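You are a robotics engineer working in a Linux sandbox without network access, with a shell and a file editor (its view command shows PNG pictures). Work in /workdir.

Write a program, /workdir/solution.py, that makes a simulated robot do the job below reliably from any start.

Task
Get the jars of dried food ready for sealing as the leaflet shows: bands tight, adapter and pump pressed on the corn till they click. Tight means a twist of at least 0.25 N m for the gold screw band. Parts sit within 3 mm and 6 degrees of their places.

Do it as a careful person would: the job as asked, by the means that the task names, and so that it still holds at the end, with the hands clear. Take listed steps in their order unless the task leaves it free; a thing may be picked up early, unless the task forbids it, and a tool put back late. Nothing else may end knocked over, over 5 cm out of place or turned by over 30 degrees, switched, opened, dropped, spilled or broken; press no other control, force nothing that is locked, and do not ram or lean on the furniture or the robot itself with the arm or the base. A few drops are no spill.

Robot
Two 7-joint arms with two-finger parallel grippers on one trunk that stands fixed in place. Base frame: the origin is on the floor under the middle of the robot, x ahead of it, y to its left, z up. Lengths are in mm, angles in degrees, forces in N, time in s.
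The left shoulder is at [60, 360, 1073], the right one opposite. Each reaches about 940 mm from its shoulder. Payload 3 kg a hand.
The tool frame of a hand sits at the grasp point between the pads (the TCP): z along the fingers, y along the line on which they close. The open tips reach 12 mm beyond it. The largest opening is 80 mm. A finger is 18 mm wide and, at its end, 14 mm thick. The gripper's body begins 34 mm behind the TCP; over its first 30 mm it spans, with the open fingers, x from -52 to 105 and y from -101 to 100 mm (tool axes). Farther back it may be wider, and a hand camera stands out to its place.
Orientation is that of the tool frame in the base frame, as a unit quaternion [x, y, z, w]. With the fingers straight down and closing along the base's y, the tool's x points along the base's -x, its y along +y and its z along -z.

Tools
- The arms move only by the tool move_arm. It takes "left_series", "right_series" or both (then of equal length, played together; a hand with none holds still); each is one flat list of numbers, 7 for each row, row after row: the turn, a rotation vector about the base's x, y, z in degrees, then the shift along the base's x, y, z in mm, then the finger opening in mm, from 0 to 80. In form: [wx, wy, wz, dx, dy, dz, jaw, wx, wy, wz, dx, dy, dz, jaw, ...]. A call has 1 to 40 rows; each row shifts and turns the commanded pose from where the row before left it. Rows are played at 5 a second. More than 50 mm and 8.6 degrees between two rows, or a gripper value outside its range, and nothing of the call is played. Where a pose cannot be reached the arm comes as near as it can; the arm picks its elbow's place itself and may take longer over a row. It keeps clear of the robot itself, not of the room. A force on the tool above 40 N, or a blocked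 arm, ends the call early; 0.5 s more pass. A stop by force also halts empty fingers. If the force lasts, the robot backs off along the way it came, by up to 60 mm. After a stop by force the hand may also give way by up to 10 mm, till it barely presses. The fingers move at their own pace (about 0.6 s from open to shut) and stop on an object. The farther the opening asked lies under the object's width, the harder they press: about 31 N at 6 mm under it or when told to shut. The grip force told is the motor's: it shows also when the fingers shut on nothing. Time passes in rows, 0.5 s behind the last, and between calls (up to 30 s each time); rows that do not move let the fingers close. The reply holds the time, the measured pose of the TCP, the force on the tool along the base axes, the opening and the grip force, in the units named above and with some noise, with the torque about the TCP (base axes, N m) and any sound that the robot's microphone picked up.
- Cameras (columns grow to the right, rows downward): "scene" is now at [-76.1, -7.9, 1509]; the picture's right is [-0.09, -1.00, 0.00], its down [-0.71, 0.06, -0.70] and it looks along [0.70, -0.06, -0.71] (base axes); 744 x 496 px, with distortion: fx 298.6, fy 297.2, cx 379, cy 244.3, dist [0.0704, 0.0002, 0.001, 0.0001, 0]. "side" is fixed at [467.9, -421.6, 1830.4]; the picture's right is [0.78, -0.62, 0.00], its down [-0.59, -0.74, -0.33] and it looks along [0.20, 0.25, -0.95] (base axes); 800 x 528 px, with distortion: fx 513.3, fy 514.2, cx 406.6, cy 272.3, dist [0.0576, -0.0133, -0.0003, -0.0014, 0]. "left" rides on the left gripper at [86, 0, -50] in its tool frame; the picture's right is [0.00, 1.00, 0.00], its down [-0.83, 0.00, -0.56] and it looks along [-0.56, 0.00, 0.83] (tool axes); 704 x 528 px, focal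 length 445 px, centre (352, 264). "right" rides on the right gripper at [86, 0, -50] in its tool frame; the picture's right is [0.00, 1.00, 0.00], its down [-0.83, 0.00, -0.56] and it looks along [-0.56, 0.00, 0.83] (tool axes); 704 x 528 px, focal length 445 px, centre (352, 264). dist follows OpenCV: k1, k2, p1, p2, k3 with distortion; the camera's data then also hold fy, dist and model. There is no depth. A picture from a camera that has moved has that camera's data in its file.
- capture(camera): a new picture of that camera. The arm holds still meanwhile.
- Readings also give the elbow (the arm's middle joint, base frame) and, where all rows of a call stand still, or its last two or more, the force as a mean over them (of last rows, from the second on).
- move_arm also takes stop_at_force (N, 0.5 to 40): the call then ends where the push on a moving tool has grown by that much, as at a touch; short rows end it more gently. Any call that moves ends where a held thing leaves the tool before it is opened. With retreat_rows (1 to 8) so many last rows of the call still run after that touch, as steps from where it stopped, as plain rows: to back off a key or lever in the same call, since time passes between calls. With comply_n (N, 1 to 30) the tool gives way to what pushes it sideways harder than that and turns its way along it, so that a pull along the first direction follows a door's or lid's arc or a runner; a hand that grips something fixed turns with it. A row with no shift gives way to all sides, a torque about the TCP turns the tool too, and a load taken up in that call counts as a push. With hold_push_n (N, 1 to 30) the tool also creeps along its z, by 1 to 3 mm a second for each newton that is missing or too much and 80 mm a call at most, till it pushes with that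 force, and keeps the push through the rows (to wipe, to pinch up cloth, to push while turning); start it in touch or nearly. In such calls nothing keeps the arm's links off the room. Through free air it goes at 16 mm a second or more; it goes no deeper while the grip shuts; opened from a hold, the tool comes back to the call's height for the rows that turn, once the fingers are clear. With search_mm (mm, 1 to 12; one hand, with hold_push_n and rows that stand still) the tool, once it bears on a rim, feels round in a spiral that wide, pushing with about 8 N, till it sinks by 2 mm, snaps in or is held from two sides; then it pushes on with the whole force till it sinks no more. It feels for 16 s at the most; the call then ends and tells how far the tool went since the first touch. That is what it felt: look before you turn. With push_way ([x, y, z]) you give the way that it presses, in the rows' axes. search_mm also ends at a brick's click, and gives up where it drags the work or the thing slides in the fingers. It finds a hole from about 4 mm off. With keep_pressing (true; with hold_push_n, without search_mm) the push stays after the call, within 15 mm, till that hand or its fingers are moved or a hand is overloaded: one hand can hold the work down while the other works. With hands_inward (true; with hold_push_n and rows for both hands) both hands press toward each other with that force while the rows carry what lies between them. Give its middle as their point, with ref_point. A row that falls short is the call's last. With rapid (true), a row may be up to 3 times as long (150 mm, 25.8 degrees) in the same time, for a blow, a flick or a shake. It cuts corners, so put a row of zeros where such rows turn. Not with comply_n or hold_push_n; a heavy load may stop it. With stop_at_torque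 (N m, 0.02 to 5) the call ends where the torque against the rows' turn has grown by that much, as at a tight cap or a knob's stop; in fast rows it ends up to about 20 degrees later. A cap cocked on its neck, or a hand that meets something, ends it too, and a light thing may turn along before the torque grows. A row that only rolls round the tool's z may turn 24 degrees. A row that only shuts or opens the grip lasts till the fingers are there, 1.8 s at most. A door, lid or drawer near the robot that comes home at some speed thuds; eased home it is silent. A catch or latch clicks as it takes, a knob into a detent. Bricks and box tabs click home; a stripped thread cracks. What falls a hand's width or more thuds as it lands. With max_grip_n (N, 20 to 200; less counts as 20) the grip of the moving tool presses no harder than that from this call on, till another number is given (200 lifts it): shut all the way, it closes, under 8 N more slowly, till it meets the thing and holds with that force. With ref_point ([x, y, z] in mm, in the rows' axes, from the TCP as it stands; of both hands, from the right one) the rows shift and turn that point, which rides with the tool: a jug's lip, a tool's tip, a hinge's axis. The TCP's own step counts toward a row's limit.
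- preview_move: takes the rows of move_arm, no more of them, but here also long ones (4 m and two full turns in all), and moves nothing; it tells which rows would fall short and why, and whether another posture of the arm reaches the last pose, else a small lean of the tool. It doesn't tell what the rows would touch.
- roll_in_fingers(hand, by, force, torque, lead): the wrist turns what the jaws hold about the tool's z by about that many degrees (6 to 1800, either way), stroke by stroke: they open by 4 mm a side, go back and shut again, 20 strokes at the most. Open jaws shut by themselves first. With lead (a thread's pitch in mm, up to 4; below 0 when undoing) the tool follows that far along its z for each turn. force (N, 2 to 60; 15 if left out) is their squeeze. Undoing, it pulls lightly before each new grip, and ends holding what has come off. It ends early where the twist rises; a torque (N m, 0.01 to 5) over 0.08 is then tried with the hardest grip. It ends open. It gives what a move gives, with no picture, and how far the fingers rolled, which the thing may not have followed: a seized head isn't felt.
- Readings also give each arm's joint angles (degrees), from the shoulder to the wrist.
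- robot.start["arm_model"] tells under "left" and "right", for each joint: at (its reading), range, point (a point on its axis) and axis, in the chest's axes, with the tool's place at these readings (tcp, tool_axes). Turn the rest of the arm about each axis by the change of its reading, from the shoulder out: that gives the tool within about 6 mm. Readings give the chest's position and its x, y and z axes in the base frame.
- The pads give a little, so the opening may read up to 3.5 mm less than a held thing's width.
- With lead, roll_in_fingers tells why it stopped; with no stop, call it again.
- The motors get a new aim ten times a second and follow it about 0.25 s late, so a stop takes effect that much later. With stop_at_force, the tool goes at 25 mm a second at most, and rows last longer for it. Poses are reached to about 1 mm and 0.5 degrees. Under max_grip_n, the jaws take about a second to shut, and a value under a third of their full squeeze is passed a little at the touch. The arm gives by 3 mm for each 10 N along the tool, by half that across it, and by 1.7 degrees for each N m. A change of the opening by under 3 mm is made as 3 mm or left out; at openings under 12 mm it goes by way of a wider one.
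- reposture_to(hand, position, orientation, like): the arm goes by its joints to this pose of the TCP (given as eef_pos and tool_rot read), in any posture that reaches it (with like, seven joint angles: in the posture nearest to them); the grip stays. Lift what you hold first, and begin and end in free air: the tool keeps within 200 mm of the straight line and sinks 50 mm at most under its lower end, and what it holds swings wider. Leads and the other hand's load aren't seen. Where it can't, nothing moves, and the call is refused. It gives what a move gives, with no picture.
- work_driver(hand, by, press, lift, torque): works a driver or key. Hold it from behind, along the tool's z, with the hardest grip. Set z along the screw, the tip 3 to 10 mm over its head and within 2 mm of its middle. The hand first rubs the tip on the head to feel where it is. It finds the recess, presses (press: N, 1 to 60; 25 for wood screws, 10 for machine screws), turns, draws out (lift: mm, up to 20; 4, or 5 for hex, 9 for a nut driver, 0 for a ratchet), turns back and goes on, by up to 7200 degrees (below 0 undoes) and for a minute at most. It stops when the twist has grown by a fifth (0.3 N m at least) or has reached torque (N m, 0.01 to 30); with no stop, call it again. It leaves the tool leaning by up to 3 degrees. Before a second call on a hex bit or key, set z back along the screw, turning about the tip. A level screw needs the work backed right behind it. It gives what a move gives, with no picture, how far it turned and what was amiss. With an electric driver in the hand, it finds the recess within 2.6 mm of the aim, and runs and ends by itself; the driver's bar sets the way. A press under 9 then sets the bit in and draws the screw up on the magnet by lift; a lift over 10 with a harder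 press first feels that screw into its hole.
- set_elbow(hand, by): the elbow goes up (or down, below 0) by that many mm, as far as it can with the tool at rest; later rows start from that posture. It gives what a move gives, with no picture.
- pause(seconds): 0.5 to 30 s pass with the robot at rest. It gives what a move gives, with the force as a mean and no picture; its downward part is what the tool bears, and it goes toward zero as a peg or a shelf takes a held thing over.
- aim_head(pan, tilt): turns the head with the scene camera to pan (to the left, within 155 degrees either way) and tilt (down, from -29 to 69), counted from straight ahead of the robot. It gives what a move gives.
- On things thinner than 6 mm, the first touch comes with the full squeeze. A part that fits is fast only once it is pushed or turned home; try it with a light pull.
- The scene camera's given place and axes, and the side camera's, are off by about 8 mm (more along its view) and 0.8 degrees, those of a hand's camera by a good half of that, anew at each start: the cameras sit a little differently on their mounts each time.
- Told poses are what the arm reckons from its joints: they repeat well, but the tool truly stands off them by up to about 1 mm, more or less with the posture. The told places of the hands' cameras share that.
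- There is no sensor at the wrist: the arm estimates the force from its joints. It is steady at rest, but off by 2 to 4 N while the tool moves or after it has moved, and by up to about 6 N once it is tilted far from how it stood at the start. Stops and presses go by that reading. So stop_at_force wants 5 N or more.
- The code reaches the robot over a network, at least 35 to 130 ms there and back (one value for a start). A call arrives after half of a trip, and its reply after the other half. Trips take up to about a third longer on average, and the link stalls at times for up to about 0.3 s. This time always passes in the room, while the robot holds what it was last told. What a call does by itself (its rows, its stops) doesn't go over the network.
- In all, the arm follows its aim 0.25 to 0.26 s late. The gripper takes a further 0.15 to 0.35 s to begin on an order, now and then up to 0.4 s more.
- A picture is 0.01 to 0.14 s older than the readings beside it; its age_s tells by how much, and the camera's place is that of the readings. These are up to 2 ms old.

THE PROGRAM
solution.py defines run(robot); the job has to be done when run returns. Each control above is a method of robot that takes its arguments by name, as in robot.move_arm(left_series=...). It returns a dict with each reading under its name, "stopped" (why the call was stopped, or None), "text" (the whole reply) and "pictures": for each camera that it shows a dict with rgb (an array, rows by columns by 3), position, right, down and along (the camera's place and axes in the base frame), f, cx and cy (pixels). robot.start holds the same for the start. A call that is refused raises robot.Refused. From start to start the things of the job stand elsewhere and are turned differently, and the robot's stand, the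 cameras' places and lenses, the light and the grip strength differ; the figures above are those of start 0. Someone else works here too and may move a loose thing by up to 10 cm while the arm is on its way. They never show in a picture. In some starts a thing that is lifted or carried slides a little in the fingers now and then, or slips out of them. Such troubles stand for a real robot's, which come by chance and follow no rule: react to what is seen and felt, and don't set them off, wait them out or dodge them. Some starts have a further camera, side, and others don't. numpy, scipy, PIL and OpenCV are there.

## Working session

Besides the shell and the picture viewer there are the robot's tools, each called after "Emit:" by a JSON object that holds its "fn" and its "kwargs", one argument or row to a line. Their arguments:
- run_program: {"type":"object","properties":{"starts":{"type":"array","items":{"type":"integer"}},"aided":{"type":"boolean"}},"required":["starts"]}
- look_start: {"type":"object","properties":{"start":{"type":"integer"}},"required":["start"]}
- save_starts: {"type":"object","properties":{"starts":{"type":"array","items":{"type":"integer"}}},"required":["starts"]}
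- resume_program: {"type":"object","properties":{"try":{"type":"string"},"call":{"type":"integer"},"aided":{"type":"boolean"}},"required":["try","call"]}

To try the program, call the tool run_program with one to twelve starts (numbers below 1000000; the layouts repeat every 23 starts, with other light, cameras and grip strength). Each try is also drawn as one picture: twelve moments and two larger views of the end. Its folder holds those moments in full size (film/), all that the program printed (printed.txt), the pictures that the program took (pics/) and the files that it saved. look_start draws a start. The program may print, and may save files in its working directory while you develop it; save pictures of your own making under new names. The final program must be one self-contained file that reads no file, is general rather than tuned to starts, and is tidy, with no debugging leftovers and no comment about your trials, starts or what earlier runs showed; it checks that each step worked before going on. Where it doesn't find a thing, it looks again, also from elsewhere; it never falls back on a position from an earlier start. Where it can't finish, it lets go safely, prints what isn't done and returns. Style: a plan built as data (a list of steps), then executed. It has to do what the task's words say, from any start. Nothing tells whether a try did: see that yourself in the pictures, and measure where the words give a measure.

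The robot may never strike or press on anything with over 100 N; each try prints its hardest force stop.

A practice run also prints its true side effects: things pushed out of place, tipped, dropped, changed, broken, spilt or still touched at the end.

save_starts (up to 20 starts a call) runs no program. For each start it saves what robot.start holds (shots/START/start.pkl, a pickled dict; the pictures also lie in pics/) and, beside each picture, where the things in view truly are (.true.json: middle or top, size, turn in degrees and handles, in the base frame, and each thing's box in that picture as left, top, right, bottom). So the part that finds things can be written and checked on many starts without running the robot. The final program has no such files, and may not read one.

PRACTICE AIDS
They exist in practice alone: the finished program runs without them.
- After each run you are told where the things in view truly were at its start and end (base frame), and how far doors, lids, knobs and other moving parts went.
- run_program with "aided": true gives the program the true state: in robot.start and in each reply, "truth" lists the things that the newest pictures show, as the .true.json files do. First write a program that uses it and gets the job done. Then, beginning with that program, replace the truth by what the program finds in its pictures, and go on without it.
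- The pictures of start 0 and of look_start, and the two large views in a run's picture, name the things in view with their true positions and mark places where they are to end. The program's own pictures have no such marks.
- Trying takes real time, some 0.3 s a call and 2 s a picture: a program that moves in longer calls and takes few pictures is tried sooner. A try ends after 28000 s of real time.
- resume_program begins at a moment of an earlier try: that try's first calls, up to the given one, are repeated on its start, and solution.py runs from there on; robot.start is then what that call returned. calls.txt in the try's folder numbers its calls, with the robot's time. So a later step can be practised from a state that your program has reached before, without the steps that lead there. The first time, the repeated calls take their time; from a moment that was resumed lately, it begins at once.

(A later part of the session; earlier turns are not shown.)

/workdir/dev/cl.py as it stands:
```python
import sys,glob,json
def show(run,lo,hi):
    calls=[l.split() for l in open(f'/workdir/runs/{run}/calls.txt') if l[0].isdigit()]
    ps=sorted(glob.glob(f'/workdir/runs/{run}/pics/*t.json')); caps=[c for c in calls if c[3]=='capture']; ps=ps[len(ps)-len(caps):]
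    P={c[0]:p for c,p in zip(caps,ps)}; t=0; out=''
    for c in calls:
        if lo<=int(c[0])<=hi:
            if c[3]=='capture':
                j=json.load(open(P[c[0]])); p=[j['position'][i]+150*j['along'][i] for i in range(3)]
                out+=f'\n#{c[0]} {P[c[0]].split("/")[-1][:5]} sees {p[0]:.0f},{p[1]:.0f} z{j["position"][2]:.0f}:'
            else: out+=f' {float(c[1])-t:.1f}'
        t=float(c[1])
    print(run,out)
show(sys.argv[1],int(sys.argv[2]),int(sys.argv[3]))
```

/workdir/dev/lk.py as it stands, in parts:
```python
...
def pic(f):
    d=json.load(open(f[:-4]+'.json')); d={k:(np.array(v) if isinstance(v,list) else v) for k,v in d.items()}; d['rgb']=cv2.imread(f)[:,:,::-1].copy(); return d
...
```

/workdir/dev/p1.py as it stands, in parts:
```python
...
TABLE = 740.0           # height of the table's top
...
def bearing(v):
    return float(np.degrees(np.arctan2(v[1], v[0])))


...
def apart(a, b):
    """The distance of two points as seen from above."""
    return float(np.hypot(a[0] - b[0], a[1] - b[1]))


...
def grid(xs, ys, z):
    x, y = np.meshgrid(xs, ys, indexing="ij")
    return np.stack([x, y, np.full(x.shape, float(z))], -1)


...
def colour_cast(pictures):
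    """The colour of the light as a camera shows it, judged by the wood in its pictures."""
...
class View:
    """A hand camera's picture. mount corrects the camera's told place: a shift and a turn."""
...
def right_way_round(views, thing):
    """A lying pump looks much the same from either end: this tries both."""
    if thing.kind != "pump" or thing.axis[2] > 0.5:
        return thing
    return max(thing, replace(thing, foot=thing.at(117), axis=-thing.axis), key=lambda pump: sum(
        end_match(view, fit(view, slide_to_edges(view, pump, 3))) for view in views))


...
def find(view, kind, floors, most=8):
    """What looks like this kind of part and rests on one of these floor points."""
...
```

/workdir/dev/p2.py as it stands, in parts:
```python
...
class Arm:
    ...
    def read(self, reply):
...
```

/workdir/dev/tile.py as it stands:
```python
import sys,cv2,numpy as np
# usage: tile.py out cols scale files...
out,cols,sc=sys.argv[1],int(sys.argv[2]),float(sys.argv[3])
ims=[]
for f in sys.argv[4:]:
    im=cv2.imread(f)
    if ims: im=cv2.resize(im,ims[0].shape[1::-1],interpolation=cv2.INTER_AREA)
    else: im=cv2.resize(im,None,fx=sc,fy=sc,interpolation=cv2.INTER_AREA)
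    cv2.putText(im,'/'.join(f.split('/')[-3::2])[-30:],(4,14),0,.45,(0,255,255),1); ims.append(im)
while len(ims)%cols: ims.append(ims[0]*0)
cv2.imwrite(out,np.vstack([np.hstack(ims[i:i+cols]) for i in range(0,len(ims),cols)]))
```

```bash
cd /workdir && cat dev/p1.py
```

```text
"""Gets four jars of dried food ready for sealing, in the order of the leaflet.

Lengths are in mm, angles in degrees and forces in N, all in the robot's base frame.
"""
from collections import Counter
from contextlib import suppress
from dataclasses import dataclass, field, replace
from itertools import dropwhile, product

import cv2
import numpy as np
from scipy.optimize import least_squares
from scipy.spatial.transform import Rotation

UP = np.array([0.0, 0.0, 1.0])
FLAT = np.eye(3)[:2]

# ---------------------------------------------------------------------------------------------
# The parts
# ---------------------------------------------------------------------------------------------

TABLE = 740.0           # height of the table's top
TRAY = 4.4              # a tray's floor over the table
TRAY_RIM = 11.0
TRAY_HALF = (166.0, 155.0)
LID_STAND = 12.0        # a lid's stand over the tray
PUMP_STAND = 4.0        # the foot of the upright pump over the tray, in its stand or beside it
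BOARD = 19.0            # the holder's board over the table
THREAD = 4.8            # how far a band goes down as it is screwed on
COCKED = (18.0, 21.5)   # the tilts of a band that hangs on the lid's edge
RING_PITCH = 114.6
RING_CORNERS = {"peas": (-1, 1), "corn": (-1, -1), "carrots": (1, 1), "beets": (1, -1)}
FOODS = tuple(RING_CORNERS)
PARTS = Counter(FOODS, absorber=4, lid=4, band=3, adapter=1, pump=1)

# How high each part's foot ends over the board.
LEVELS = {**dict.fromkeys(FOODS, 0.0), "absorber": 68.0, "lid": 96.7, "band": 84.0,
          "adapter": 80.2, "pump": 121.2}

# Colour classes: ranges of hue and saturation in the plane (log R/G, log B/G).
COLOURS = {
    "wood": (-62, -44, 0.27, 0.66),
    "gold": (-105, -63, 0.20, 1.30),
    "teal": (152, 200, 0.16, 0.50),
    "peas": (-128, -93, 0.35, 2.00),
    "corn": (-92, -64, 0.40, 2.00),
    "carrots": (-50, -15, 0.35, 2.00),
    "beets": (-5, 45, 0.15, 2.00),
    "peas ring": (-140, -108, 0.45, 2.00),
    "corn ring": (-104, -69, 0.50, 3.00),
    "carrots ring": (-62, -35, 0.60, 3.00),
    "beets ring": (22, 60, 0.40, 2.00),
}
WOOD_CHROMA = np.array([0.26, -0.36], np.float32)
SEEN = 0.62             # how well a thing's edges have to match a picture


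@dataclass(frozen=True)
class Shape:
    """A round part, as circles (radius, height, ...) about its axis.

    A slope is that of the surface's normal: 90 along the axis, 0 straight out.
    """
    hull: tuple         # (radius, height): their convex hull is the outline
    rims: tuple         # (radius, height, slope): edges on the surface
    patches: tuple      # (radius, height, slope, colour): what it looks like
    beside: tuple       # (radius, height, colour): where that colour has to end
    height: float
    crisp: float        # the share of its edges that a good picture shows

    @property
    def radius(self):
        return max(radius for radius, _ in self.hull)


def jar_shape(food):
    return Shape(hull=((36.6, 5), (36.6, 71), (34.8, 80), (34.2, 91), (32.3, 97.3)),
                 rims=((32.3, 97.3, 90), (29.6, 98, 90), (30.5, 64, 90),
                       (36.8, 25, 0), (36.8, 50, 0)),
                 patches=tuple((r, 66, 90, c) for r in (8, 17, 25) for c in (food, "grainy")),
                 beside=((48, 66, food), (52, 66, "grainy")), height=98, crisp=0.7)


def ring_shape(food):
    colour = food + " ring"
    return Shape(hull=((43.7, 0), (43.7, 18.5)), rims=((43.7, 18.5, 90),),
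                 patches=((41.5, 18.5, 90, colour),),
                 beside=((57, 10, colour),), height=18.5, crisp=0.9)


SHAPES = {
    "absorber": Shape(hull=((18, 1.5), (18, 14.5), (16.6, 16)),
                      rims=((18, 5, 0), (18, 11, 0)),
                      patches=((5, 16, 90, "bright"), (13, 16, 90, "bright")),
                      beside=((23, 9, "bright"),), height=16, crisp=0.85),
    "lid": Shape(hull=((33.9, 0.8), (33.5, 3)), rims=((29.6, 3, 90), (26.6, 1.8, 90)),
                 patches=tuple((r, 3, 90, "gold") for r in (6, 15, 24, 31)),
                 beside=((41, 3, "gold"),), height=3, crisp=0.9),
    "band": Shape(hull=((36.2, 0.5), (36, 14.5), (34.8, 17)), rims=((28.5, 17, 90),),
                  patches=((32, 17, 90, "gold"),),
                  beside=((8, 9, "gold"), (48, 9, "gold")), height=17, crisp=0.95),
    "adapter": Shape(hull=((42.8, 1), (42.7, 18), (39.7, 25)),
                     rims=((5.5, 49.5, 90), (16.15, 51, 90)),
                     patches=((11, 51, 90, "teal"), (26, 30, 90, "teal"), (36, 26, 90, "teal")),
                     beside=((56, 14, "teal"),), height=51, crisp=0.85),
    "stand": Shape(hull=((26.6, 0), (26.6, 19)), rims=((17.2, 19, 90), (26.6, 19, 90)),
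                   patches=((22, 19, 90, "teal"),),
                   beside=((38, 10, "teal"),), height=19, crisp=0.85),
    "lid stand": Shape(hull=((18, 0), (18, LID_STAND)), rims=(), patches=(), beside=(),
                       height=LID_STAND, crisp=1),
    "pump": Shape(hull=((11, 10), (20, 22), (20.2, 41), (20.2, 76.5), (20, 97), (17, 100)),
                  rims=((20.2, 41, 0), (20.2, 76.5, 0), (8, 100.5, 90), (17, 100, 90)),
                  patches=((20, 30, 0, "white"), (20, 48, 0, "teal"), (20, 69, 0, "teal"),
                           (20, 88, 0, "white"), (13, 100, 90, "white"), (3, 100, 90, "teal")),
                  beside=((31, 58, "teal"),), height=100, crisp=0.75),
    **{food: jar_shape(food) for food in FOODS},
    **{food + " ring": ring_shape(food) for food in FOODS},
}


@dataclass(eq=False)
class Thing:
    """A part and its pose: the middle of its foot, and the axis from there to its top."""
    kind: str
    foot: np.ndarray
    axis: np.ndarray = field(default_factory=UP.copy)
    edges: float = 0.0      # how well its edges matched the picture: about 1 at best
    colour: float = 0.0     # how well its colours did

    @property
    def shape(self):
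        return SHAPES[self.kind]

    @property
    def middle(self):
        return self.at(self.shape.height / 2)

    @property
    def top(self):
        return self.at(self.shape.height)

    @property
    def tilt(self):
        return float(np.degrees(np.arccos(min(self.axis[2], 1))))

    @property
    def score(self):
        return 2 * self.edges + self.colour

    def at(self, height):
        return self.foot + height * self.axis

    def over(self, point, rise=0.0):
        """The same thing with its foot over a point, and higher by rise."""
        return replace(self, foot=at_height(point, self.foot[2] + rise))

    def overlaps(self, other):
        """Whether the two claim the same place, as seen from above."""
        if {self.kind, other.kind} == {"pump", "stand"}:
            return False
        mine, theirs = (np.linspace(t.at(0.2 * t.shape.height), t.at(0.85 * t.shape.height), 5)
                        for t in (self, other))
        gap = np.linalg.norm((mine[:, None] - theirs)[..., :2], axis=-1).min()
        return gap < 0.75 * (self.shape.radius + other.shape.radius)

    def skin(self):
        """Points on its surface, for keeping clear of it."""
        circles = list(self.shape.hull) + [rim[:2] for rim in self.shape.rims]
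        for (r0, h0), (r1, h1) in zip(self.shape.hull, self.shape.hull[1:]):
            circles += [(max(r0, r1), h) for h in np.arange(h0 + 12, h1, 12)]
        circles += [(r / 2, h) for r, h in (self.shape.hull[0], self.shape.hull[-1])]
        rounds = [self.at(h) + r * spokes(self.axis, 20) for r, h in circles]
        return np.concatenate(rounds + [[self.foot]])


# ---------------------------------------------------------------------------------------------
# Geometry
# ---------------------------------------------------------------------------------------------

def unit(v):
    return v / np.maximum(np.linalg.norm(v, axis=-1, keepdims=True), 1e-9)


def turn(rotation_vector):
    return Rotation.from_rotvec(rotation_vector, degrees=True).as_matrix()


def turn_between(before, after):
    return Rotation.from_matrix(after @ before.T).as_rotvec(degrees=True)


def heading(degrees):
    angle = np.radians(degrees)
    return np.stack([np.cos(angle), np.sin(angle), 0 * angle], -1)


def bearing(v):
    return float(np.degrees(np.arctan2(v[1], v[0])))


def wrap(degrees):
    return (degrees + 180) % 360 - 180


def apart(a, b):
    """The distance of two points as seen from above."""
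    return float(np.hypot(a[0] - b[0], a[1] - b[1]))


def at_height(point, z):
    return np.array([point[0], point[1], z], float)


def spokes(axis, count):
    """Unit vectors evenly spread round an axis."""
    first = unit(np.cross([0, 1, 0] if abs(axis[2]) > 0.7 else UP, axis))
    flat = heading(np.arange(count) * 360 / count)
    return flat[:, :1] * first + flat[:, 1:2] * np.cross(axis, first)


def grid(xs, ys, z):
    x, y = np.meshgrid(xs, ys, indexing="ij")
    return np.stack([x, y, np.full(x.shape, float(z))], -1)


@dataclass(frozen=True, eq=False)
class Pose:
    """A place and an orientation of the tool."""
    position: np.ndarray
    rotation: np.ndarray

    def shifted(self, by):
        return Pose(self.position + by, self.rotation)

    def backed(self, by):
        """The pose drawn back along the fingers."""
        return self.shifted(-by * self.rotation[:, 2])

    def raised_to(self, z):
        return Pose(at_height(self.position, max(z, self.position[2])), self.rotation)

    def turned(self, rotation_vector, pivot):
        change = turn(rotation_vector)
        return Pose(pivot + change @ (self.position - pivot), change @ self.rotation)

    def to_base(self, points):
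        return self.position + points @ self.rotation.T

    def to_tool(self, points):
        return (points - self.position) @ self.rotation

    def holding(self, thing):
        """The thing in the tool's frame."""
        return replace(thing, foot=self.to_tool(thing.foot), axis=thing.axis @ self.rotation)

    def carrying(self, load):
        """The load in the base frame."""
        return replace(load, foot=self.to_base(load.foot), axis=self.rotation @ load.axis)


@dataclass(frozen=True, eq=False)
class Slab:
    """A rectangle on the table: a tray or the holder's board. middle is level with its edge."""
    middle: np.ndarray
    yaw: float
    half: tuple = (118.0, 115.0)

    def point(self, x, y):
        return self.middle + x * heading(self.yaw) + y * heading(self.yaw + 90)

    def distance(self, points):
        """How far these points lie outside of it, as seen from above."""
        return (abs((points - self.middle) @ turn(self.yaw * UP))[..., :2] - self.half).max(-1)

    def skin(self, inset=0.0):
        corners = [self.point(x * (self.half[0] - inset), y * (self.half[1] - inset))
                   for x, y in ((1, 1), (-1, 1), (-1, -1), (1, -1), (1, 1))]
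        return np.concatenate([np.linspace(a, b, 80) for a, b in zip(corners, corners[1:])])


def ring_of(holder, food):
    return Thing(food + " ring", holder.point(*np.multiply(RING_CORNERS[food], RING_PITCH / 2)))


# ---------------------------------------------------------------------------------------------
# Seeing
# ---------------------------------------------------------------------------------------------

def chroma(rgb):
    logs = np.log(cv2.GaussianBlur(rgb.astype(np.float32), (0, 0), 0.9) + 6)
    return logs[..., [0, 2]] - logs[..., [1]]


def colour_cast(pictures):
    """The colour of the light as a camera shows it, judged by the wood in its pictures."""
    tones = np.concatenate([chroma(rgb)[(rgb.max(-1) < 245) & (rgb.max(-1) > 70)][::7]
                            for rgb in (picture["rgb"] for picture in pictures)])
    wood = np.array([0.34, -0.48])
    for reach in (0.2, 0.12, 0.1):
        near = np.linalg.norm(tones - wood, axis=1) < reach
        if near.any():
            wood = np.median(tones[near], axis=0)
    return (wood - WOOD_CHROMA).astype(np.float32)


class View:
    """A hand camera's picture. mount corrects the camera's told place: a shift and a turn."""

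    def __init__(self, picture, mount, cast):
        self.picture = picture
        self.rgb = np.asarray(picture["rgb"])
        self.focal = picture["f"]
        self.centre = np.array([picture["cx"], picture["cy"]])
        self.cast = cast
        self.remount(mount)
        lab = cv2.cvtColor(self.rgb.astype(np.float32) / 255, cv2.COLOR_RGB2Lab)
        self.lab = cv2.GaussianBlur(lab, (0, 0), 0.8)
        self.slopes = [cv2.Sobel(self.lab, -1, *order, scale=1 / 8) for order in ((1, 0), (0, 1))]
        tone = chroma(self.rgb) - cast
        self.hue = np.degrees(np.arctan2(tone[..., 1], tone[..., 0]))
        self.saturation = np.linalg.norm(tone, axis=-1)
        self.clear = np.pad(np.ones(np.array(self.hue.shape) - 6, np.float32), 3)
        self.masks = {}

    def remount(self, mount):
        told = np.array([self.picture[key] for key in ("right", "down", "along")])
        self.place = np.asarray(self.picture["position"]) + mount[:3] @ told
        self.axes = turn(mount[3:]) @ told

    def project(self, points):
        local = (points - self.place) @ self.axes.T
        return local[..., :2] / np.maximum(local[..., 2:], 1.0) * self.focal + self.centre

    def without(self, clouds):
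        """The clear part of the picture, less what lies behind these clouds of points."""
        clear = self.clear.copy()
        for points in clouds:
            pixels = np.clip(self.project(points), -3000, 3000).astype(np.int32)
            cv2.fillConvexPoly(clear, cv2.convexHull(pixels), 0)
            cv2.polylines(clear, [cv2.convexHull(pixels)], True, 0, 7)
        return clear

    def hide(self, *clouds):
        self.clear = self.without(clouds)

    def mask(self, colour):
        if colour not in self.masks:
            self.masks[colour] = self.classify(colour).astype(np.float32)
        return self.masks[colour]

    def classify(self, colour):
        light = self.lab[..., 0]
        if colour == "grainy":
            along, across = (slope[..., 0] / (light + 15) for slope in self.slopes)
            xx, yy, xy = (cv2.GaussianBlur(m, (0, 0), 4)
                          for m in (along * along, across * across, along * across))
            return xx + yy - np.hypot(xx - yy, 2 * xy) > 0.0004
        if colour == "bright":
            around = cv2.blur(cv2.blur(light, (111, 111)), (111, 111))
            return self.mask("white") * (light > np.minimum(1.08 * around, 98))
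        if colour == "white":
            warm = (abs(wrap(self.hue + 60)) < 70) & (self.saturation < 0.17)
            return ((warm | (self.saturation < 0.11)) & (light > 25)) | (self.rgb.min(-1) > 232)
        low, high, pale, deep = COLOURS[colour]
        return (((self.hue - low) % 360 < high - low)
                & (self.saturation > pale) & (self.saturation < deep))


def sample(image, pixels):
    """The image's values at any array of pixel positions; zero outside of it."""
    flat = np.clip(pixels.reshape(-1, 2), -9, 9999).astype(np.float32)
    table = np.resize(flat, (len(flat) // 512 + 1, 512, 2))
    values = cv2.remap(image, table, None, cv2.INTER_LINEAR).reshape(-1, *image.shape[2:])
    return values[:len(flat)].reshape(pixels.shape[:-1] + image.shape[2:])


def facing(view, points, out, axis, slope):
    normal = out * np.cos(np.radians(slope)) + axis * np.sin(np.radians(slope))
    return (unit(view.place - points) * normal).sum(-1)


def colour_match(view, shape, feet, axis):
    """How well the colours fit a part at each of these places: 1 at best."""
    out = spokes(axis, 16)
    feet = feet[..., None, :]
    counts = {}
    for radius, height, slope, colour in shape.patches:
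        points = feet + radius * out + height * axis
        pixels = view.project(points)
        faces = facing(view, points, out, axis, slope) > 0.25
        shown = faces * sample(view.clear, pixels)
        count = np.sum([shown * sample(view.mask(colour), pixels), shown, faces], -1)
        counts[colour] = counts.get(colour, 0) + count
    match = np.min([hits / np.maximum(shown, 0.6 * due + 1)
                    for hits, shown, due in counts.values()], axis=0)
    spill = 0
    for radius, height, colour in shape.beside:
        pixels = view.project(feet + radius * out + height * axis)
        shown = sample(view.clear, pixels)
        share = (shown * sample(view.mask(colour), pixels)).sum(-1) / (shown.sum(-1) + 1)
        spill = np.maximum(spill, share)
    return match * (1 - spill ** 2)


def outline(view, thing, count=90):
    """Points on the edges that a thing should show, and their normals in the picture."""
    out = spokes(thing.axis, 72)
    cloud = np.concatenate([thing.at(h) + r * out for r, h in thing.shape.hull])
    pixels = view.project(cloud)
    order = cv2.convexHull(pixels.astype(np.float32), returnPoints=False)[:, 0]
    order = np.append(order, order[0])
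    sides = np.diff(pixels[order], axis=0)
    run = np.append(0, np.cumsum(np.linalg.norm(sides, axis=1) + 1e-6))
    marks = (np.arange(count) + 0.5) * run[-1] / count
    points = [np.stack([np.interp(marks, run, c) for c in cloud[order].T], -1)]
    tangents = [sides[np.searchsorted(run, marks) - 1]]
    for radius, height, slope in thing.shape.rims:
        rim = thing.at(height) + radius * out
        faces = facing(view, rim, out, thing.axis, slope) > 0.2
        pixels = view.project(rim)
        points.append(rim[faces])
        tangents.append((np.roll(pixels, -1, 0) - np.roll(pixels, 1, 0))[faces])
    return np.concatenate(points), unit(np.concatenate(tangents))[:, ::-1] * [1, -1]


def edge_strength(view, pixels, normals):
    """How strongly the picture changes along the normals, and not across them."""
    du, dv = (sample(slope, pixels) for slope in view.slopes)
    along = np.linalg.norm(du * normals[..., :1] + dv * normals[..., 1:], axis=-1)
    across = np.linalg.norm(du * normals[..., 1:] - dv * normals[..., :1], axis=-1)
    return np.maximum(along - 1.5 * across, 0) * (sample(view.clear, pixels) > 0.99)


def match_edges(view, thing, reach):
    """Pairs the outline with edges about reach pixels off: points, normals, pixels, share."""
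    points, normals = outline(view, thing)
    pixels = view.project(points)
    offsets = np.arange(-2 * reach, 2 * reach + 0.1, 0.25)
    strength = edge_strength(view, pixels[:, None] + offsets[:, None] * normals[:, None],
                             normals[:, None])
    strength = cv2.GaussianBlur(strength, (7, 1), 1.5)
    peak = np.zeros(strength.shape, bool)
    peak[:, 1:-1] = (strength[:, 1:-1] > strength[:, :-2]) & (strength[:, 1:-1] >= strength[:, 2:])
    merit = peak * (strength > 0.6) * np.sqrt(strength) * np.exp(-0.5 * (offsets / reach) ** 2)
    found = merit.max(1) > 0
    offset = offsets[merit.argmax(1)]
    shown = max((sample(view.clear, pixels) > 0.99).sum(), 0.5 * len(points))
    share = (found & (abs(offset) < 1.3)).sum() / shown / thing.shape.crisp
    return points[found], normals[found], (pixels + offset[:, None] * normals)[found], share


def slide_to_edges(view, thing, reach, ways=FLAT):
    """The thing, shifted along the given ways to where its outline meets most edges."""
    points, normals = outline(view, thing, 60)
    steps = np.linspace(-reach, reach, 2 * min(int(reach / 0.7), 12) + 1)
    shifts = np.array(list(product(steps, repeat=len(ways)))) @ ways
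    strength = edge_strength(view, view.project(points + shifts[:, None]), normals)
    return replace(thing, foot=thing.foot + shifts[(strength / (strength + 2)).sum(1).argmax()])


def fit(view, thing, doubt=(30, 30, 0, 0, 0, 10), axes=np.eye(3)):
    """Fits a thing's outline to a picture. doubt: about its place along and turn about the axes."""
    doubt = np.maximum(doubt, 0.01)
    guess, pivot = thing, thing.middle

    def moved(points, change):
        return pivot + axes @ change[:3] + (points - pivot) @ turn(axes @ change[3:]).T

    change = np.zeros(6)
    for reach in (3, 2, 1.5, 1):
        points, normals, pixels, _ = match_edges(view, thing, reach)
        first = pivot + (points - pivot - axes @ change[:3]) @ turn(axes @ change[3:])
        now = view.project(points)
        rows = np.stack([((view.project(moved(first, change + step)) - now) * normals).sum(1) * 100
                         for step in np.eye(6) / 100], 1)
        misses, step = ((pixels - now) * normals).sum(1), np.zeros(6)
        for _ in range(5):
            weighted = rows.T * 0.3 / (1 + ((misses - rows @ step) / (0.5 * reach)) ** 2)
            step = np.linalg.solve(weighted @ rows + np.diag(doubt ** -2),
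                                   weighted @ misses - change / doubt ** 2)
        change = change + step
        thing = replace(guess, foot=moved(guess.foot, change),
                        axis=turn(axes @ change[3:]) @ guess.axis)
    return replace(thing, edges=match_edges(view, thing, 1)[3],
                   colour=float(colour_match(view, thing.shape, thing.foot, thing.axis)))


def sharpest(things):
    return max(things, key=lambda thing: thing.edges)


def sight(view, thing, reach=10):
    """The thing as a picture shows it, within reach of where it should be; None if it does not."""
    guesses = [slide_to_edges(view, thing, reach)]
    best = sharpest(fit(view, guess) for guess in [thing] + guesses)
    if thing.kind == "pump":
        guesses.append(slide_to_edges(view, thing, reach, view.axes[:2]))
    if best.edges < SEEN or thing.foot[2] < TABLE + BOARD or thing.kind == "pump":
        askew = sharpest(fit(view, guess, (30, 30, 5, 5, 5, 10)) for guess in guesses)
        best = askew if askew.edges > best.edges + 0.15 else best
    if thing.kind in ("lid", "absorber") and best.edges + best.colour < 1.05:
        return None
    return best if best.edges >= SEEN else None


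def sight_collar(view, place):
    """A band or the adapter on a jar, whether it is home, rests higher or is cocked; else None."""
    level = [fit(view, slide_to_edges(view, place.over(place.foot, THREAD * step), 5))
             for step in range(4)]
    tilted = [Thing(place.kind, place.at(2 * THREAD), turn(tilt * way) @ UP)
              for tilt, way in product(COCKED, spokes(UP, 16))]
    cocked = [fit(view, slide_to_edges(view, part, 5), (30, 30, 0, 3, 3, 10)) for part in tilted]
    best = sharpest(level + cocked)
    return best if best.edges >= SEEN else None


def end_match(view, pump):
    """How well the picture shows the pump's two ends, which tell the way it points."""
    points, normals = outline(view, pump)
    ends = abs((points - pump.foot) @ pump.axis - 58) > 38
    strength = edge_strength(view, view.project(points[ends]), normals[ends])
    return (strength / (strength + 2)).mean()


def right_way_round(views, thing):
    """A lying pump looks much the same from either end: this tries both."""
    if thing.kind != "pump" or thing.axis[2] > 0.5:
        return thing
    return max(thing, replace(thing, foot=thing.at(117), axis=-thing.axis), key=lambda pump: sum(
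        end_match(view, fit(view, slide_to_edges(view, pump, 3))) for view in views))


def resting_poses(kind):
    """The ways a part may rest: the height of its middle over the floor, and its axis."""
    shape = SHAPES[kind]
    rises = {"lid": (0, LID_STAND), "pump": (PUMP_STAND,)}.get(kind, (0,))
    poses = [(shape.height / 2 + rise, UP) for rise in rises]
    if kind == "pump":
        poses += [(shape.radius, heading(angle)) for angle in range(0, 360, 15)]
    return poses


def find(view, kind, floors, most=8):
    """What looks like this kind of part and rests on one of these floor points."""
    shape = SHAPES[kind]
    guesses = []
    for height, axis in resting_poses(kind):
        middles = floors + height * UP
        middles = middles[(sample(view.clear, view.project(middles)) > 0)
                          & (unit(view.place - middles)[:, 2] > 0.3)]
        feet = middles - axis * shape.height / 2
        if kind == "pump":
            feet = feet[sample(view.mask("teal"), view.project(feet + 58 * axis))
                        + abs(axis[2]) > 0]
        match = colour_match(view, shape, feet, axis) if len(feet) else np.zeros(1)
        for _ in range(most):
            best = match.argmax()
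            if match[best] < 0.4:
                break
            gaps = np.linalg.norm(feet - feet[best], axis=1)
            level_with_it = (gaps < 0.6 * shape.radius) & (match > match[best] - 0.04)
            guesses.append(Thing(kind, feet[level_with_it].mean(0), axis, colour=match[best]))
            match[gaps < 1.3 * shape.radius] = 0
    guesses = sorted(guesses, key=lambda guess: -guess.colour)[:2 * most]
    things = [fit(view, slide_to_edges(view, guess, 8)) for guess in guesses]
    return [thing for thing in things if thing.edges > 0.7 and thing.colour > 0.45]


def find_parts(views, kinds, floors):
    """The parts that these pictures show. Of two in one place, the one seen more often counts."""
    sightings = [[thing for kind in kinds for thing in find(view, kind, floors)] for view in views]

    def support(thing):
        return thing.score + sum(
            max([other.score - 1.5 for other in seen if other.kind == thing.kind
                 and np.linalg.norm(other.foot - thing.foot) < 4], default=0)
            for seen in sightings)

    kept = []
    for thing in sorted(sum(sightings, []), key=support, reverse=True):
        if not any(thing.overlaps(other) for other in kept):
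            kept.append(right_way_round(views, thing))
    return kept


def find_holder(view):
    """Where the colours of the holder's four rings match best, and how well: 1 at best."""
    step = 4
    feet = grid(np.arange(400, 1050, step), np.arange(-500, 450, step), TABLE + BOARD)
    maps = {food: colour_match(view, SHAPES[food + " ring"], feet, UP).astype(np.float32)
            for food in FOODS}
    found = []
    for yaw in range(0, 360, 2):
        match = 0
        for food in FOODS:
            x, y, _ = ring_of(Slab(np.zeros(3), yaw), food).foot / step
            match = match + cv2.warpAffine(maps[food], np.array([[1, 0, -y], [0, 1, -x]]),
                                           feet.shape[1::-1]) / len(FOODS)
        match = cv2.GaussianBlur(match, (0, 0), 0.6)
        found.append((Slab(feet.reshape(-1, 3)[match.argmax()], yaw), float(match.max())))
    return max(found, key=lambda entry: entry[1])


def rings_in(view, holder, reach, rise):
    """The rings that a picture shows well, each fitted by itself."""
    rings = {food: fit(view, slide_to_edges(view, ring_of(holder, food), reach),
                       (30, 30, rise, 0, 0, 0)) for food in FOODS}
    return {food: ring for food, ring in rings.items() if ring.edges > 0.5 and ring.colour > 0.4}


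def holder_under(rings):
    """The holder's pose that goes with two or more of its rings."""
    seen = np.array([complex(*ring.foot[:2]) for ring in rings.values()])
    model = np.array([complex(*RING_CORNERS[food]) for food in rings]) * RING_PITCH / 2
    yaw = np.angle(np.vdot(model - model.mean(), seen))
    middle = (seen - model * np.exp(1j * yaw)).mean()
    return Slab(np.array([middle.real, middle.imag, TABLE + BOARD]), np.degrees(yaw))


def calibrate(views, holder):
    """The camera's mount and the holder's pose that explain the rings in all these pictures."""
    def unpack(values):
        return values[:6], Slab(holder.middle + [*values[6:8], 0], holder.yaw + values[8])

    def misses(values, pairs):
        mount, board = unpack(values)
        errors = [mount / [5, 5, 8, 0.6, 0.6, 0.6]]
        for view, food, offsets, normals, pixels in pairs:
            view.remount(mount)
            seen = view.project(ring_of(board, food).foot + offsets)
            errors.append(((seen - pixels) * normals).sum(1))
        return np.concatenate(errors)

    values = np.zeros(9)
    for reach, rise in ((20, 8), (6, 2), (2, 0.5)):
        mount, board = unpack(values)
        pairs = []
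        for view in views:
            view.remount(mount)
            for food, ring in rings_in(view, board, reach, rise).items():
                points, normals, pixels, _ = match_edges(view, ring, 1)
                top = points[:, 2] > ring.middle[2]
                pairs.append((view, food, points[top] - ring.foot, normals[top], pixels[top]))
        result = least_squares(misses, values, args=(pairs,), loss="soft_l1", f_scale=0.5)
        values = result.x
    return (*unpack(values), len(pairs), float(np.median(abs(result.fun))))


def find_tray(views, cells):
    """Where a tray's rim best parts the wood from the rest on a grid, and how well: 1 at best."""
    step = cells[1, 0, 0] - cells[0, 0, 0]
    shown = [sample(view.clear, view.project(cells)) for view in views]
    votes = [1 - 2 * sample(view.mask("wood"), view.project(cells)) for view in views]
    metal = (np.multiply(shown, votes).sum(0) / np.maximum(sum(shown), 1)).astype(np.float32)
    around = grid(*[np.arange(-250 // step, 250 // step + 1) * step] * 2, 0)
    found = []
    for yaw in range(180):
        outside = Slab(np.zeros(3), yaw, TRAY_HALF).distance(around)
        template = -np.sign(outside) * (abs(outside) < 12)
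        match = cv2.filter2D(metal, -1, template, borderType=cv2.BORDER_CONSTANT)
        tray = Slab(cells.reshape(-1, 3)[match.argmax()], yaw, TRAY_HALF)
        found.append((tray, float(match.max() / abs(template).sum())))
    return max(found, key=lambda entry: entry[1])
```

```bash
cd /workdir && P=runs/079_start136/pics; python dev/tile.py dev/a.png 3 0.62 $P/430_left.png $P/444_left.png $P/446_left.png $P/460_left.png $P/474_left.png $P/488_left.png $P/492_left.png $P/508_left.png $P/645_left.png; ls runs/079_start136/pics | grep -E '^4[89]' | head -20; sed -n 440,456p runs/079_start136/calls.txt
```

```text
484_left.json
484_left.png
486_left.json
486_left.png
488_left.json
488_left.png
490_left.json
490_left.png
492_left.json
492_left.png
440 948.3 s move_arm
441 948.4 s capture
442 970.6 s move_arm
443 970.6 s capture
444 974.3 s move_arm
445 975.7 s move_arm
446 976.7 s move_arm
447 978.1 s move_arm
448 979.5 s move_arm
449 982.9 s move_arm
450 987.7 s move_arm
451 987.7 s capture
452 993.1 s move_arm
453 997.9 s move_arm
454 998.0 s capture
455 1002.0 s move_arm
456 1002.1 s capture
```

View /workdir/dev/a.png

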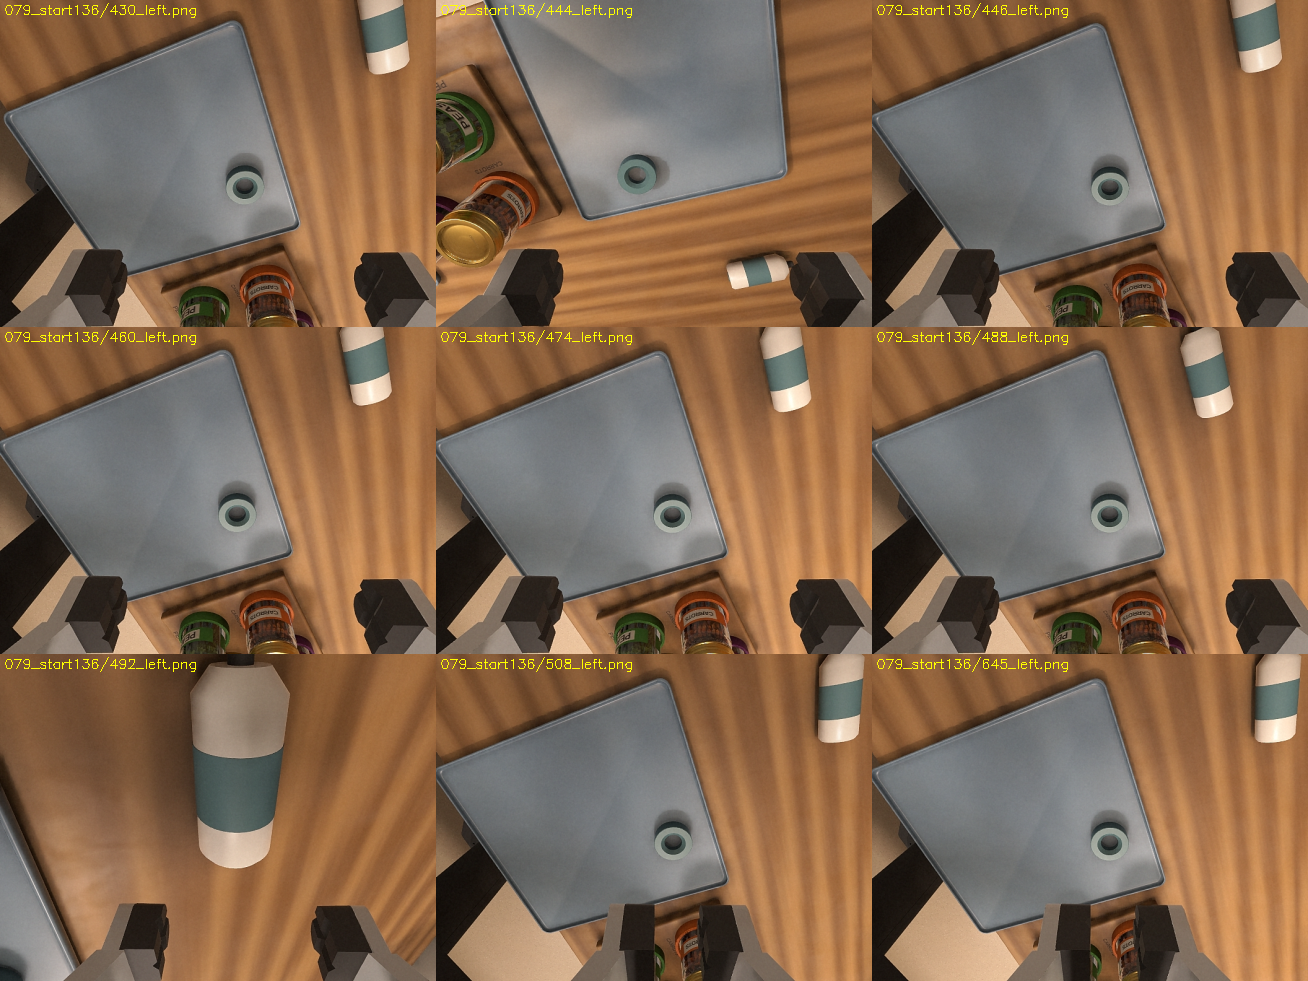

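```bash
cd /workdir && cat > dev/t30.py <<'E'
exec(open('/workdir/dev/lk.py').read())
P='/workdir/runs/079_start136/pics/'
for n in (446,460,474,488,508,645):
    p=pic(P+f'{n}_left.png'); v=View(p,np.zeros(6),colour_cast([p]))
    fl=grid(np.arange(700,1100,5),np.arange(100,500,5),TABLE).reshape(-1,3)
    ts=find(v,'pump',fl)
    for t in ts[:1]:
        t=right_way_round([v],t); print(n,t.middle,t.axis,bearing(t.axis),t.edges, apart(t.middle,[60,360,0]))
E
python dev/t30.py; grep -n "pump" shots/21/*/*.true.json 2>/dev/null | head -3; ls shots
```

```text
446 [965.  265.1 760.2] [-0.  1. -0.] 91.82711726808293 0.9476584022038567 909.9864566492005
460 [946.8 264.2 760.2] [-0.  1. -0.] 91.72623500747896 0.9166666666666666 892.0078629487369
474 [929.  264.5 760.2] [-0.  1. -0.] 91.29404136138943 1.1328320802005012 874.2453506694382
488 [910.1 263.  760.2] [-0.  1. -0.] 92.5184994105174 1.0044444444444445 855.5842299026392
508 [983.7 240.  760.2] [ 0.1  1.  -0. ] 82.0874521252536 0.858447488584475 931.459200892451
645 [983.4 239.6 760.2] [0.1 1.  0. ] 82.25226770446517 0.8611111111111112 931.2073703864081
0
1
10
11
12
13
14
15
16
17
18
19
2
20
21
22
3
4
5
6
7
8
9
```

```bash
cd /workdir; cat runs/079_start142/printed.txt; python dev/cl.py 079_start142 30 420
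```

```text
press the pump into the adapter: the pump is out of reach
The jars are ready for sealing.
079_start142  9.7
#31 040_l sees 726,171 z1106: 4.0
#33 042_l sees 627,288 z1105: 4.0
#35 045_l sees 751,376 z1104: 2.0
#37 047_l sees 620,315 z1113: 12.1 4.6
#40 051_r sees 729,-202 z1106: 4.0
#42 054_r sees 626,-314 z1107: 4.1
#44 056_r sees 747,-407 z1106: 2.1
#46 059_r sees 620,-344 z1115: 15.3
#48 062_r sees 637,-12 z925: 5.3 2.1 1.0 1.0 1.4 1.4 5.0
#56 072_r sees 717,-50 z1134: 5.5 3.8
#59 076_l sees 591,286 z957: 3.7 1.9 1.0 3.7
#64 082_l sees 743,16 z1020: 1.7 2.3 1.4 1.4
#69 087_l sees 736,35 z972: 3.4
#71 090_l sees 567,191 z955: 3.7 1.9 0.9 2.7
#76 096_l sees 637,29 z1020: 1.7 2.4 1.4 1.4
#81 101_l sees 621,44 z971: 3.3
#83 104_l sees 693,189 z968: 3.7 1.4 1.0 4.2
#88 110_l sees 724,-82 z1035: 1.7 2.2 1.4 1.4
#93 115_l sees 732,-79 z985: 5.3
#95 118_l sees 692,287 z956: 3.7 1.9 1.0 4.0
#100 123_l sees 627,-87 z1020: 1.6 2.3 1.4 1.4
#105 129_l sees 614,-70 z972: 5.4
#107 131_l sees 775,306 z879: 3.7 1.9 1.0 3.2
#112 137_l sees 737,36 z981: 1.5 1.4 1.4 1.4
#117 142_l sees 736,37 z984: 1.8 1.3 2.0 1.4 0.8 0.7 1.0 2.3
#126 152_l sees 738,35 z982: 5.8
#128 155_l sees 648,392 z878: 3.7 1.9 1.0 3.8
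#133 160_l sees 622,45 z980: 1.6 1.4 1.4 1.4
#138 166_l sees 622,46 z984: 1.8 1.3 2.1 2.0 0.8 0.8 1.0 2.3
#147 175_l sees 623,45 z982: 5.3
#149 178_l sees 578,392 z892: 3.7 1.7 1.0 5.4
#154 183_l sees 742,-77 z996: 1.5 1.2 1.4 1.4 5.0 3.9
#161 191_r sees 729,-82 z983: 1.9 1.0 2.2 2.4 0.8 0.7 1.2 2.0
#170 201_r sees 730,-82 z984: 1.7 1.0 2.1 1.3 0.8 0.8 1.1 2.2
#179 210_r sees 731,-82 z984: 5.6 3.5
#182 214_l sees 833,382 z878: 3.7 1.9 0.9 4.7
#187 219_l sees 614,-70 z982: 1.6 1.4 1.3 1.4
#192 225_l sees 613,-69 z984: 1.5 1.6 2.2 1.6 0.8 0.8 1.0 1.9
#201 234_l sees 615,-70 z982: 1.9 1.0 2.1 1.4 0.7 0.8 1.0 2.0
#210 244_l sees 614,-71 z980: 5.2 2.8
#213 247_r sees 685,-324 z881: 3.6 1.8 1.0 4.0
#218 253_r sees 732,39 z982: 1.8 1.8 1.4 1.4
#223 258_r sees 739,32 z979: 5.0
#225 260_r sees 578,-319 z881: 3.7 1.8 1.0 3.8
#230 265_r sees 630,47 z980: 1.9 1.7 1.6 1.4
#235 271_r sees 622,41 z979: 4.2
#237 273_r sees 692,-225 z882: 3.6 1.8 1.0 3.3
#242 278_r sees 736,-74 z981: 1.9 1.4 1.8 1.4
#247 284_r sees 730,-82 z978: 3.7
#249 286_r sees 584,-219 z881: 3.6 1.8 1.0 2.7
#254 291_r sees 622,-67 z981: 1.8 1.7 1.2 1.4
#259 296_r sees 614,-73 z980: 5.7
#261 299_r sees 678,-423 z875: 3.6 1.9 1.0 4.5
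#266 304_r sees 724,46 z984: 1.7 1.4 1.0 1.1 1.0 1.0
#273 311_r sees 741,32 z919: 1.5 1.4
#276 314_r sees 740,31 z984: 2.9 3.6 1.9 1.0 8.6 0.8 0.8 1.2 1.4
#286 325_r sees 738,34 z972: 6.2 3.6 2.7 0.9 3.8 1.0 1.2 2.5 1.6 1.4 1.8 1.1 1.0 6.9
#301 341_r sees 788,-424 z876: 3.7 1.9 1.0 3.9
#306 347_r sees 745,-69 z983: 1.8 1.2
#309 350_r sees 730,-81 z916: 1.5 1.4
#312 353_r sees 729,-82 z981: 5.2 3.6 1.7 0.9 8.6 0.8 1.6 2.1 1.4
#322 364_r sees 730,-79 z973: 4.2 3.6 1.9 1.0 3.7 1.0 1.2 1.4 1.4 1.4 1.8 1.2 0.9 7.1
#337 380_r sees 575,-420 z876: 3.7 1.8 1.0 3.9
#342 385_r sees 630,-60 z983: 1.8 1.2
#345 388_r sees 616,-72 z916: 1.7 1.4
#348 391_r sees 615,-72 z982: 5.5 3.6 1.9 1.0 8.6 0.8 1.5 2.1 1.4
#358 402_r sees 614,-71 z974: 6.4 3.6 1.9 1.0 3.7 1.0 2.0 1.9 1.4 1.4 1.8 1.1 1.0 4.4
#373 418_r sees 792,-246 z909: 3.7 1.4 1.0 3.9
#378 423_r sees 629,75 z1025: 2.2 1.0 1.4 1.4 1.4 1.0 2.2 0.9 1.2 2.2 1.0 2.2 1.2 1.2 1.4
#394 439_r sees 623,41 z1001: 14.7 3.6 2.0 4.6 0.8 1.0 1.6 1.3 5.3
#404 450_l sees 724,167 z1104: 4.1
#406 452_l sees 628,284 z1104: 4.1
#408 454_l sees 752,370 z1104: 2.0
#410 456_l sees 619,310 z1113: 23.4 1.4 2.8 1.4 1.4 7.0
#417 464_l sees 724,167 z1104: 4.0
#419 466_l sees 628,283 z1105: 4.0
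```

```bash
cd /workdir && P=runs/079_start142/pics; python dev/tile.py dev/a.png 3 0.62 $P/152_left.png $P/253_right.png $P/258_right.png $P/304_right.png $P/311_right.png $P/314_right.png $P/325_right.png $P/347_right.png $P/423_right.png
```

```text
(no output)
```

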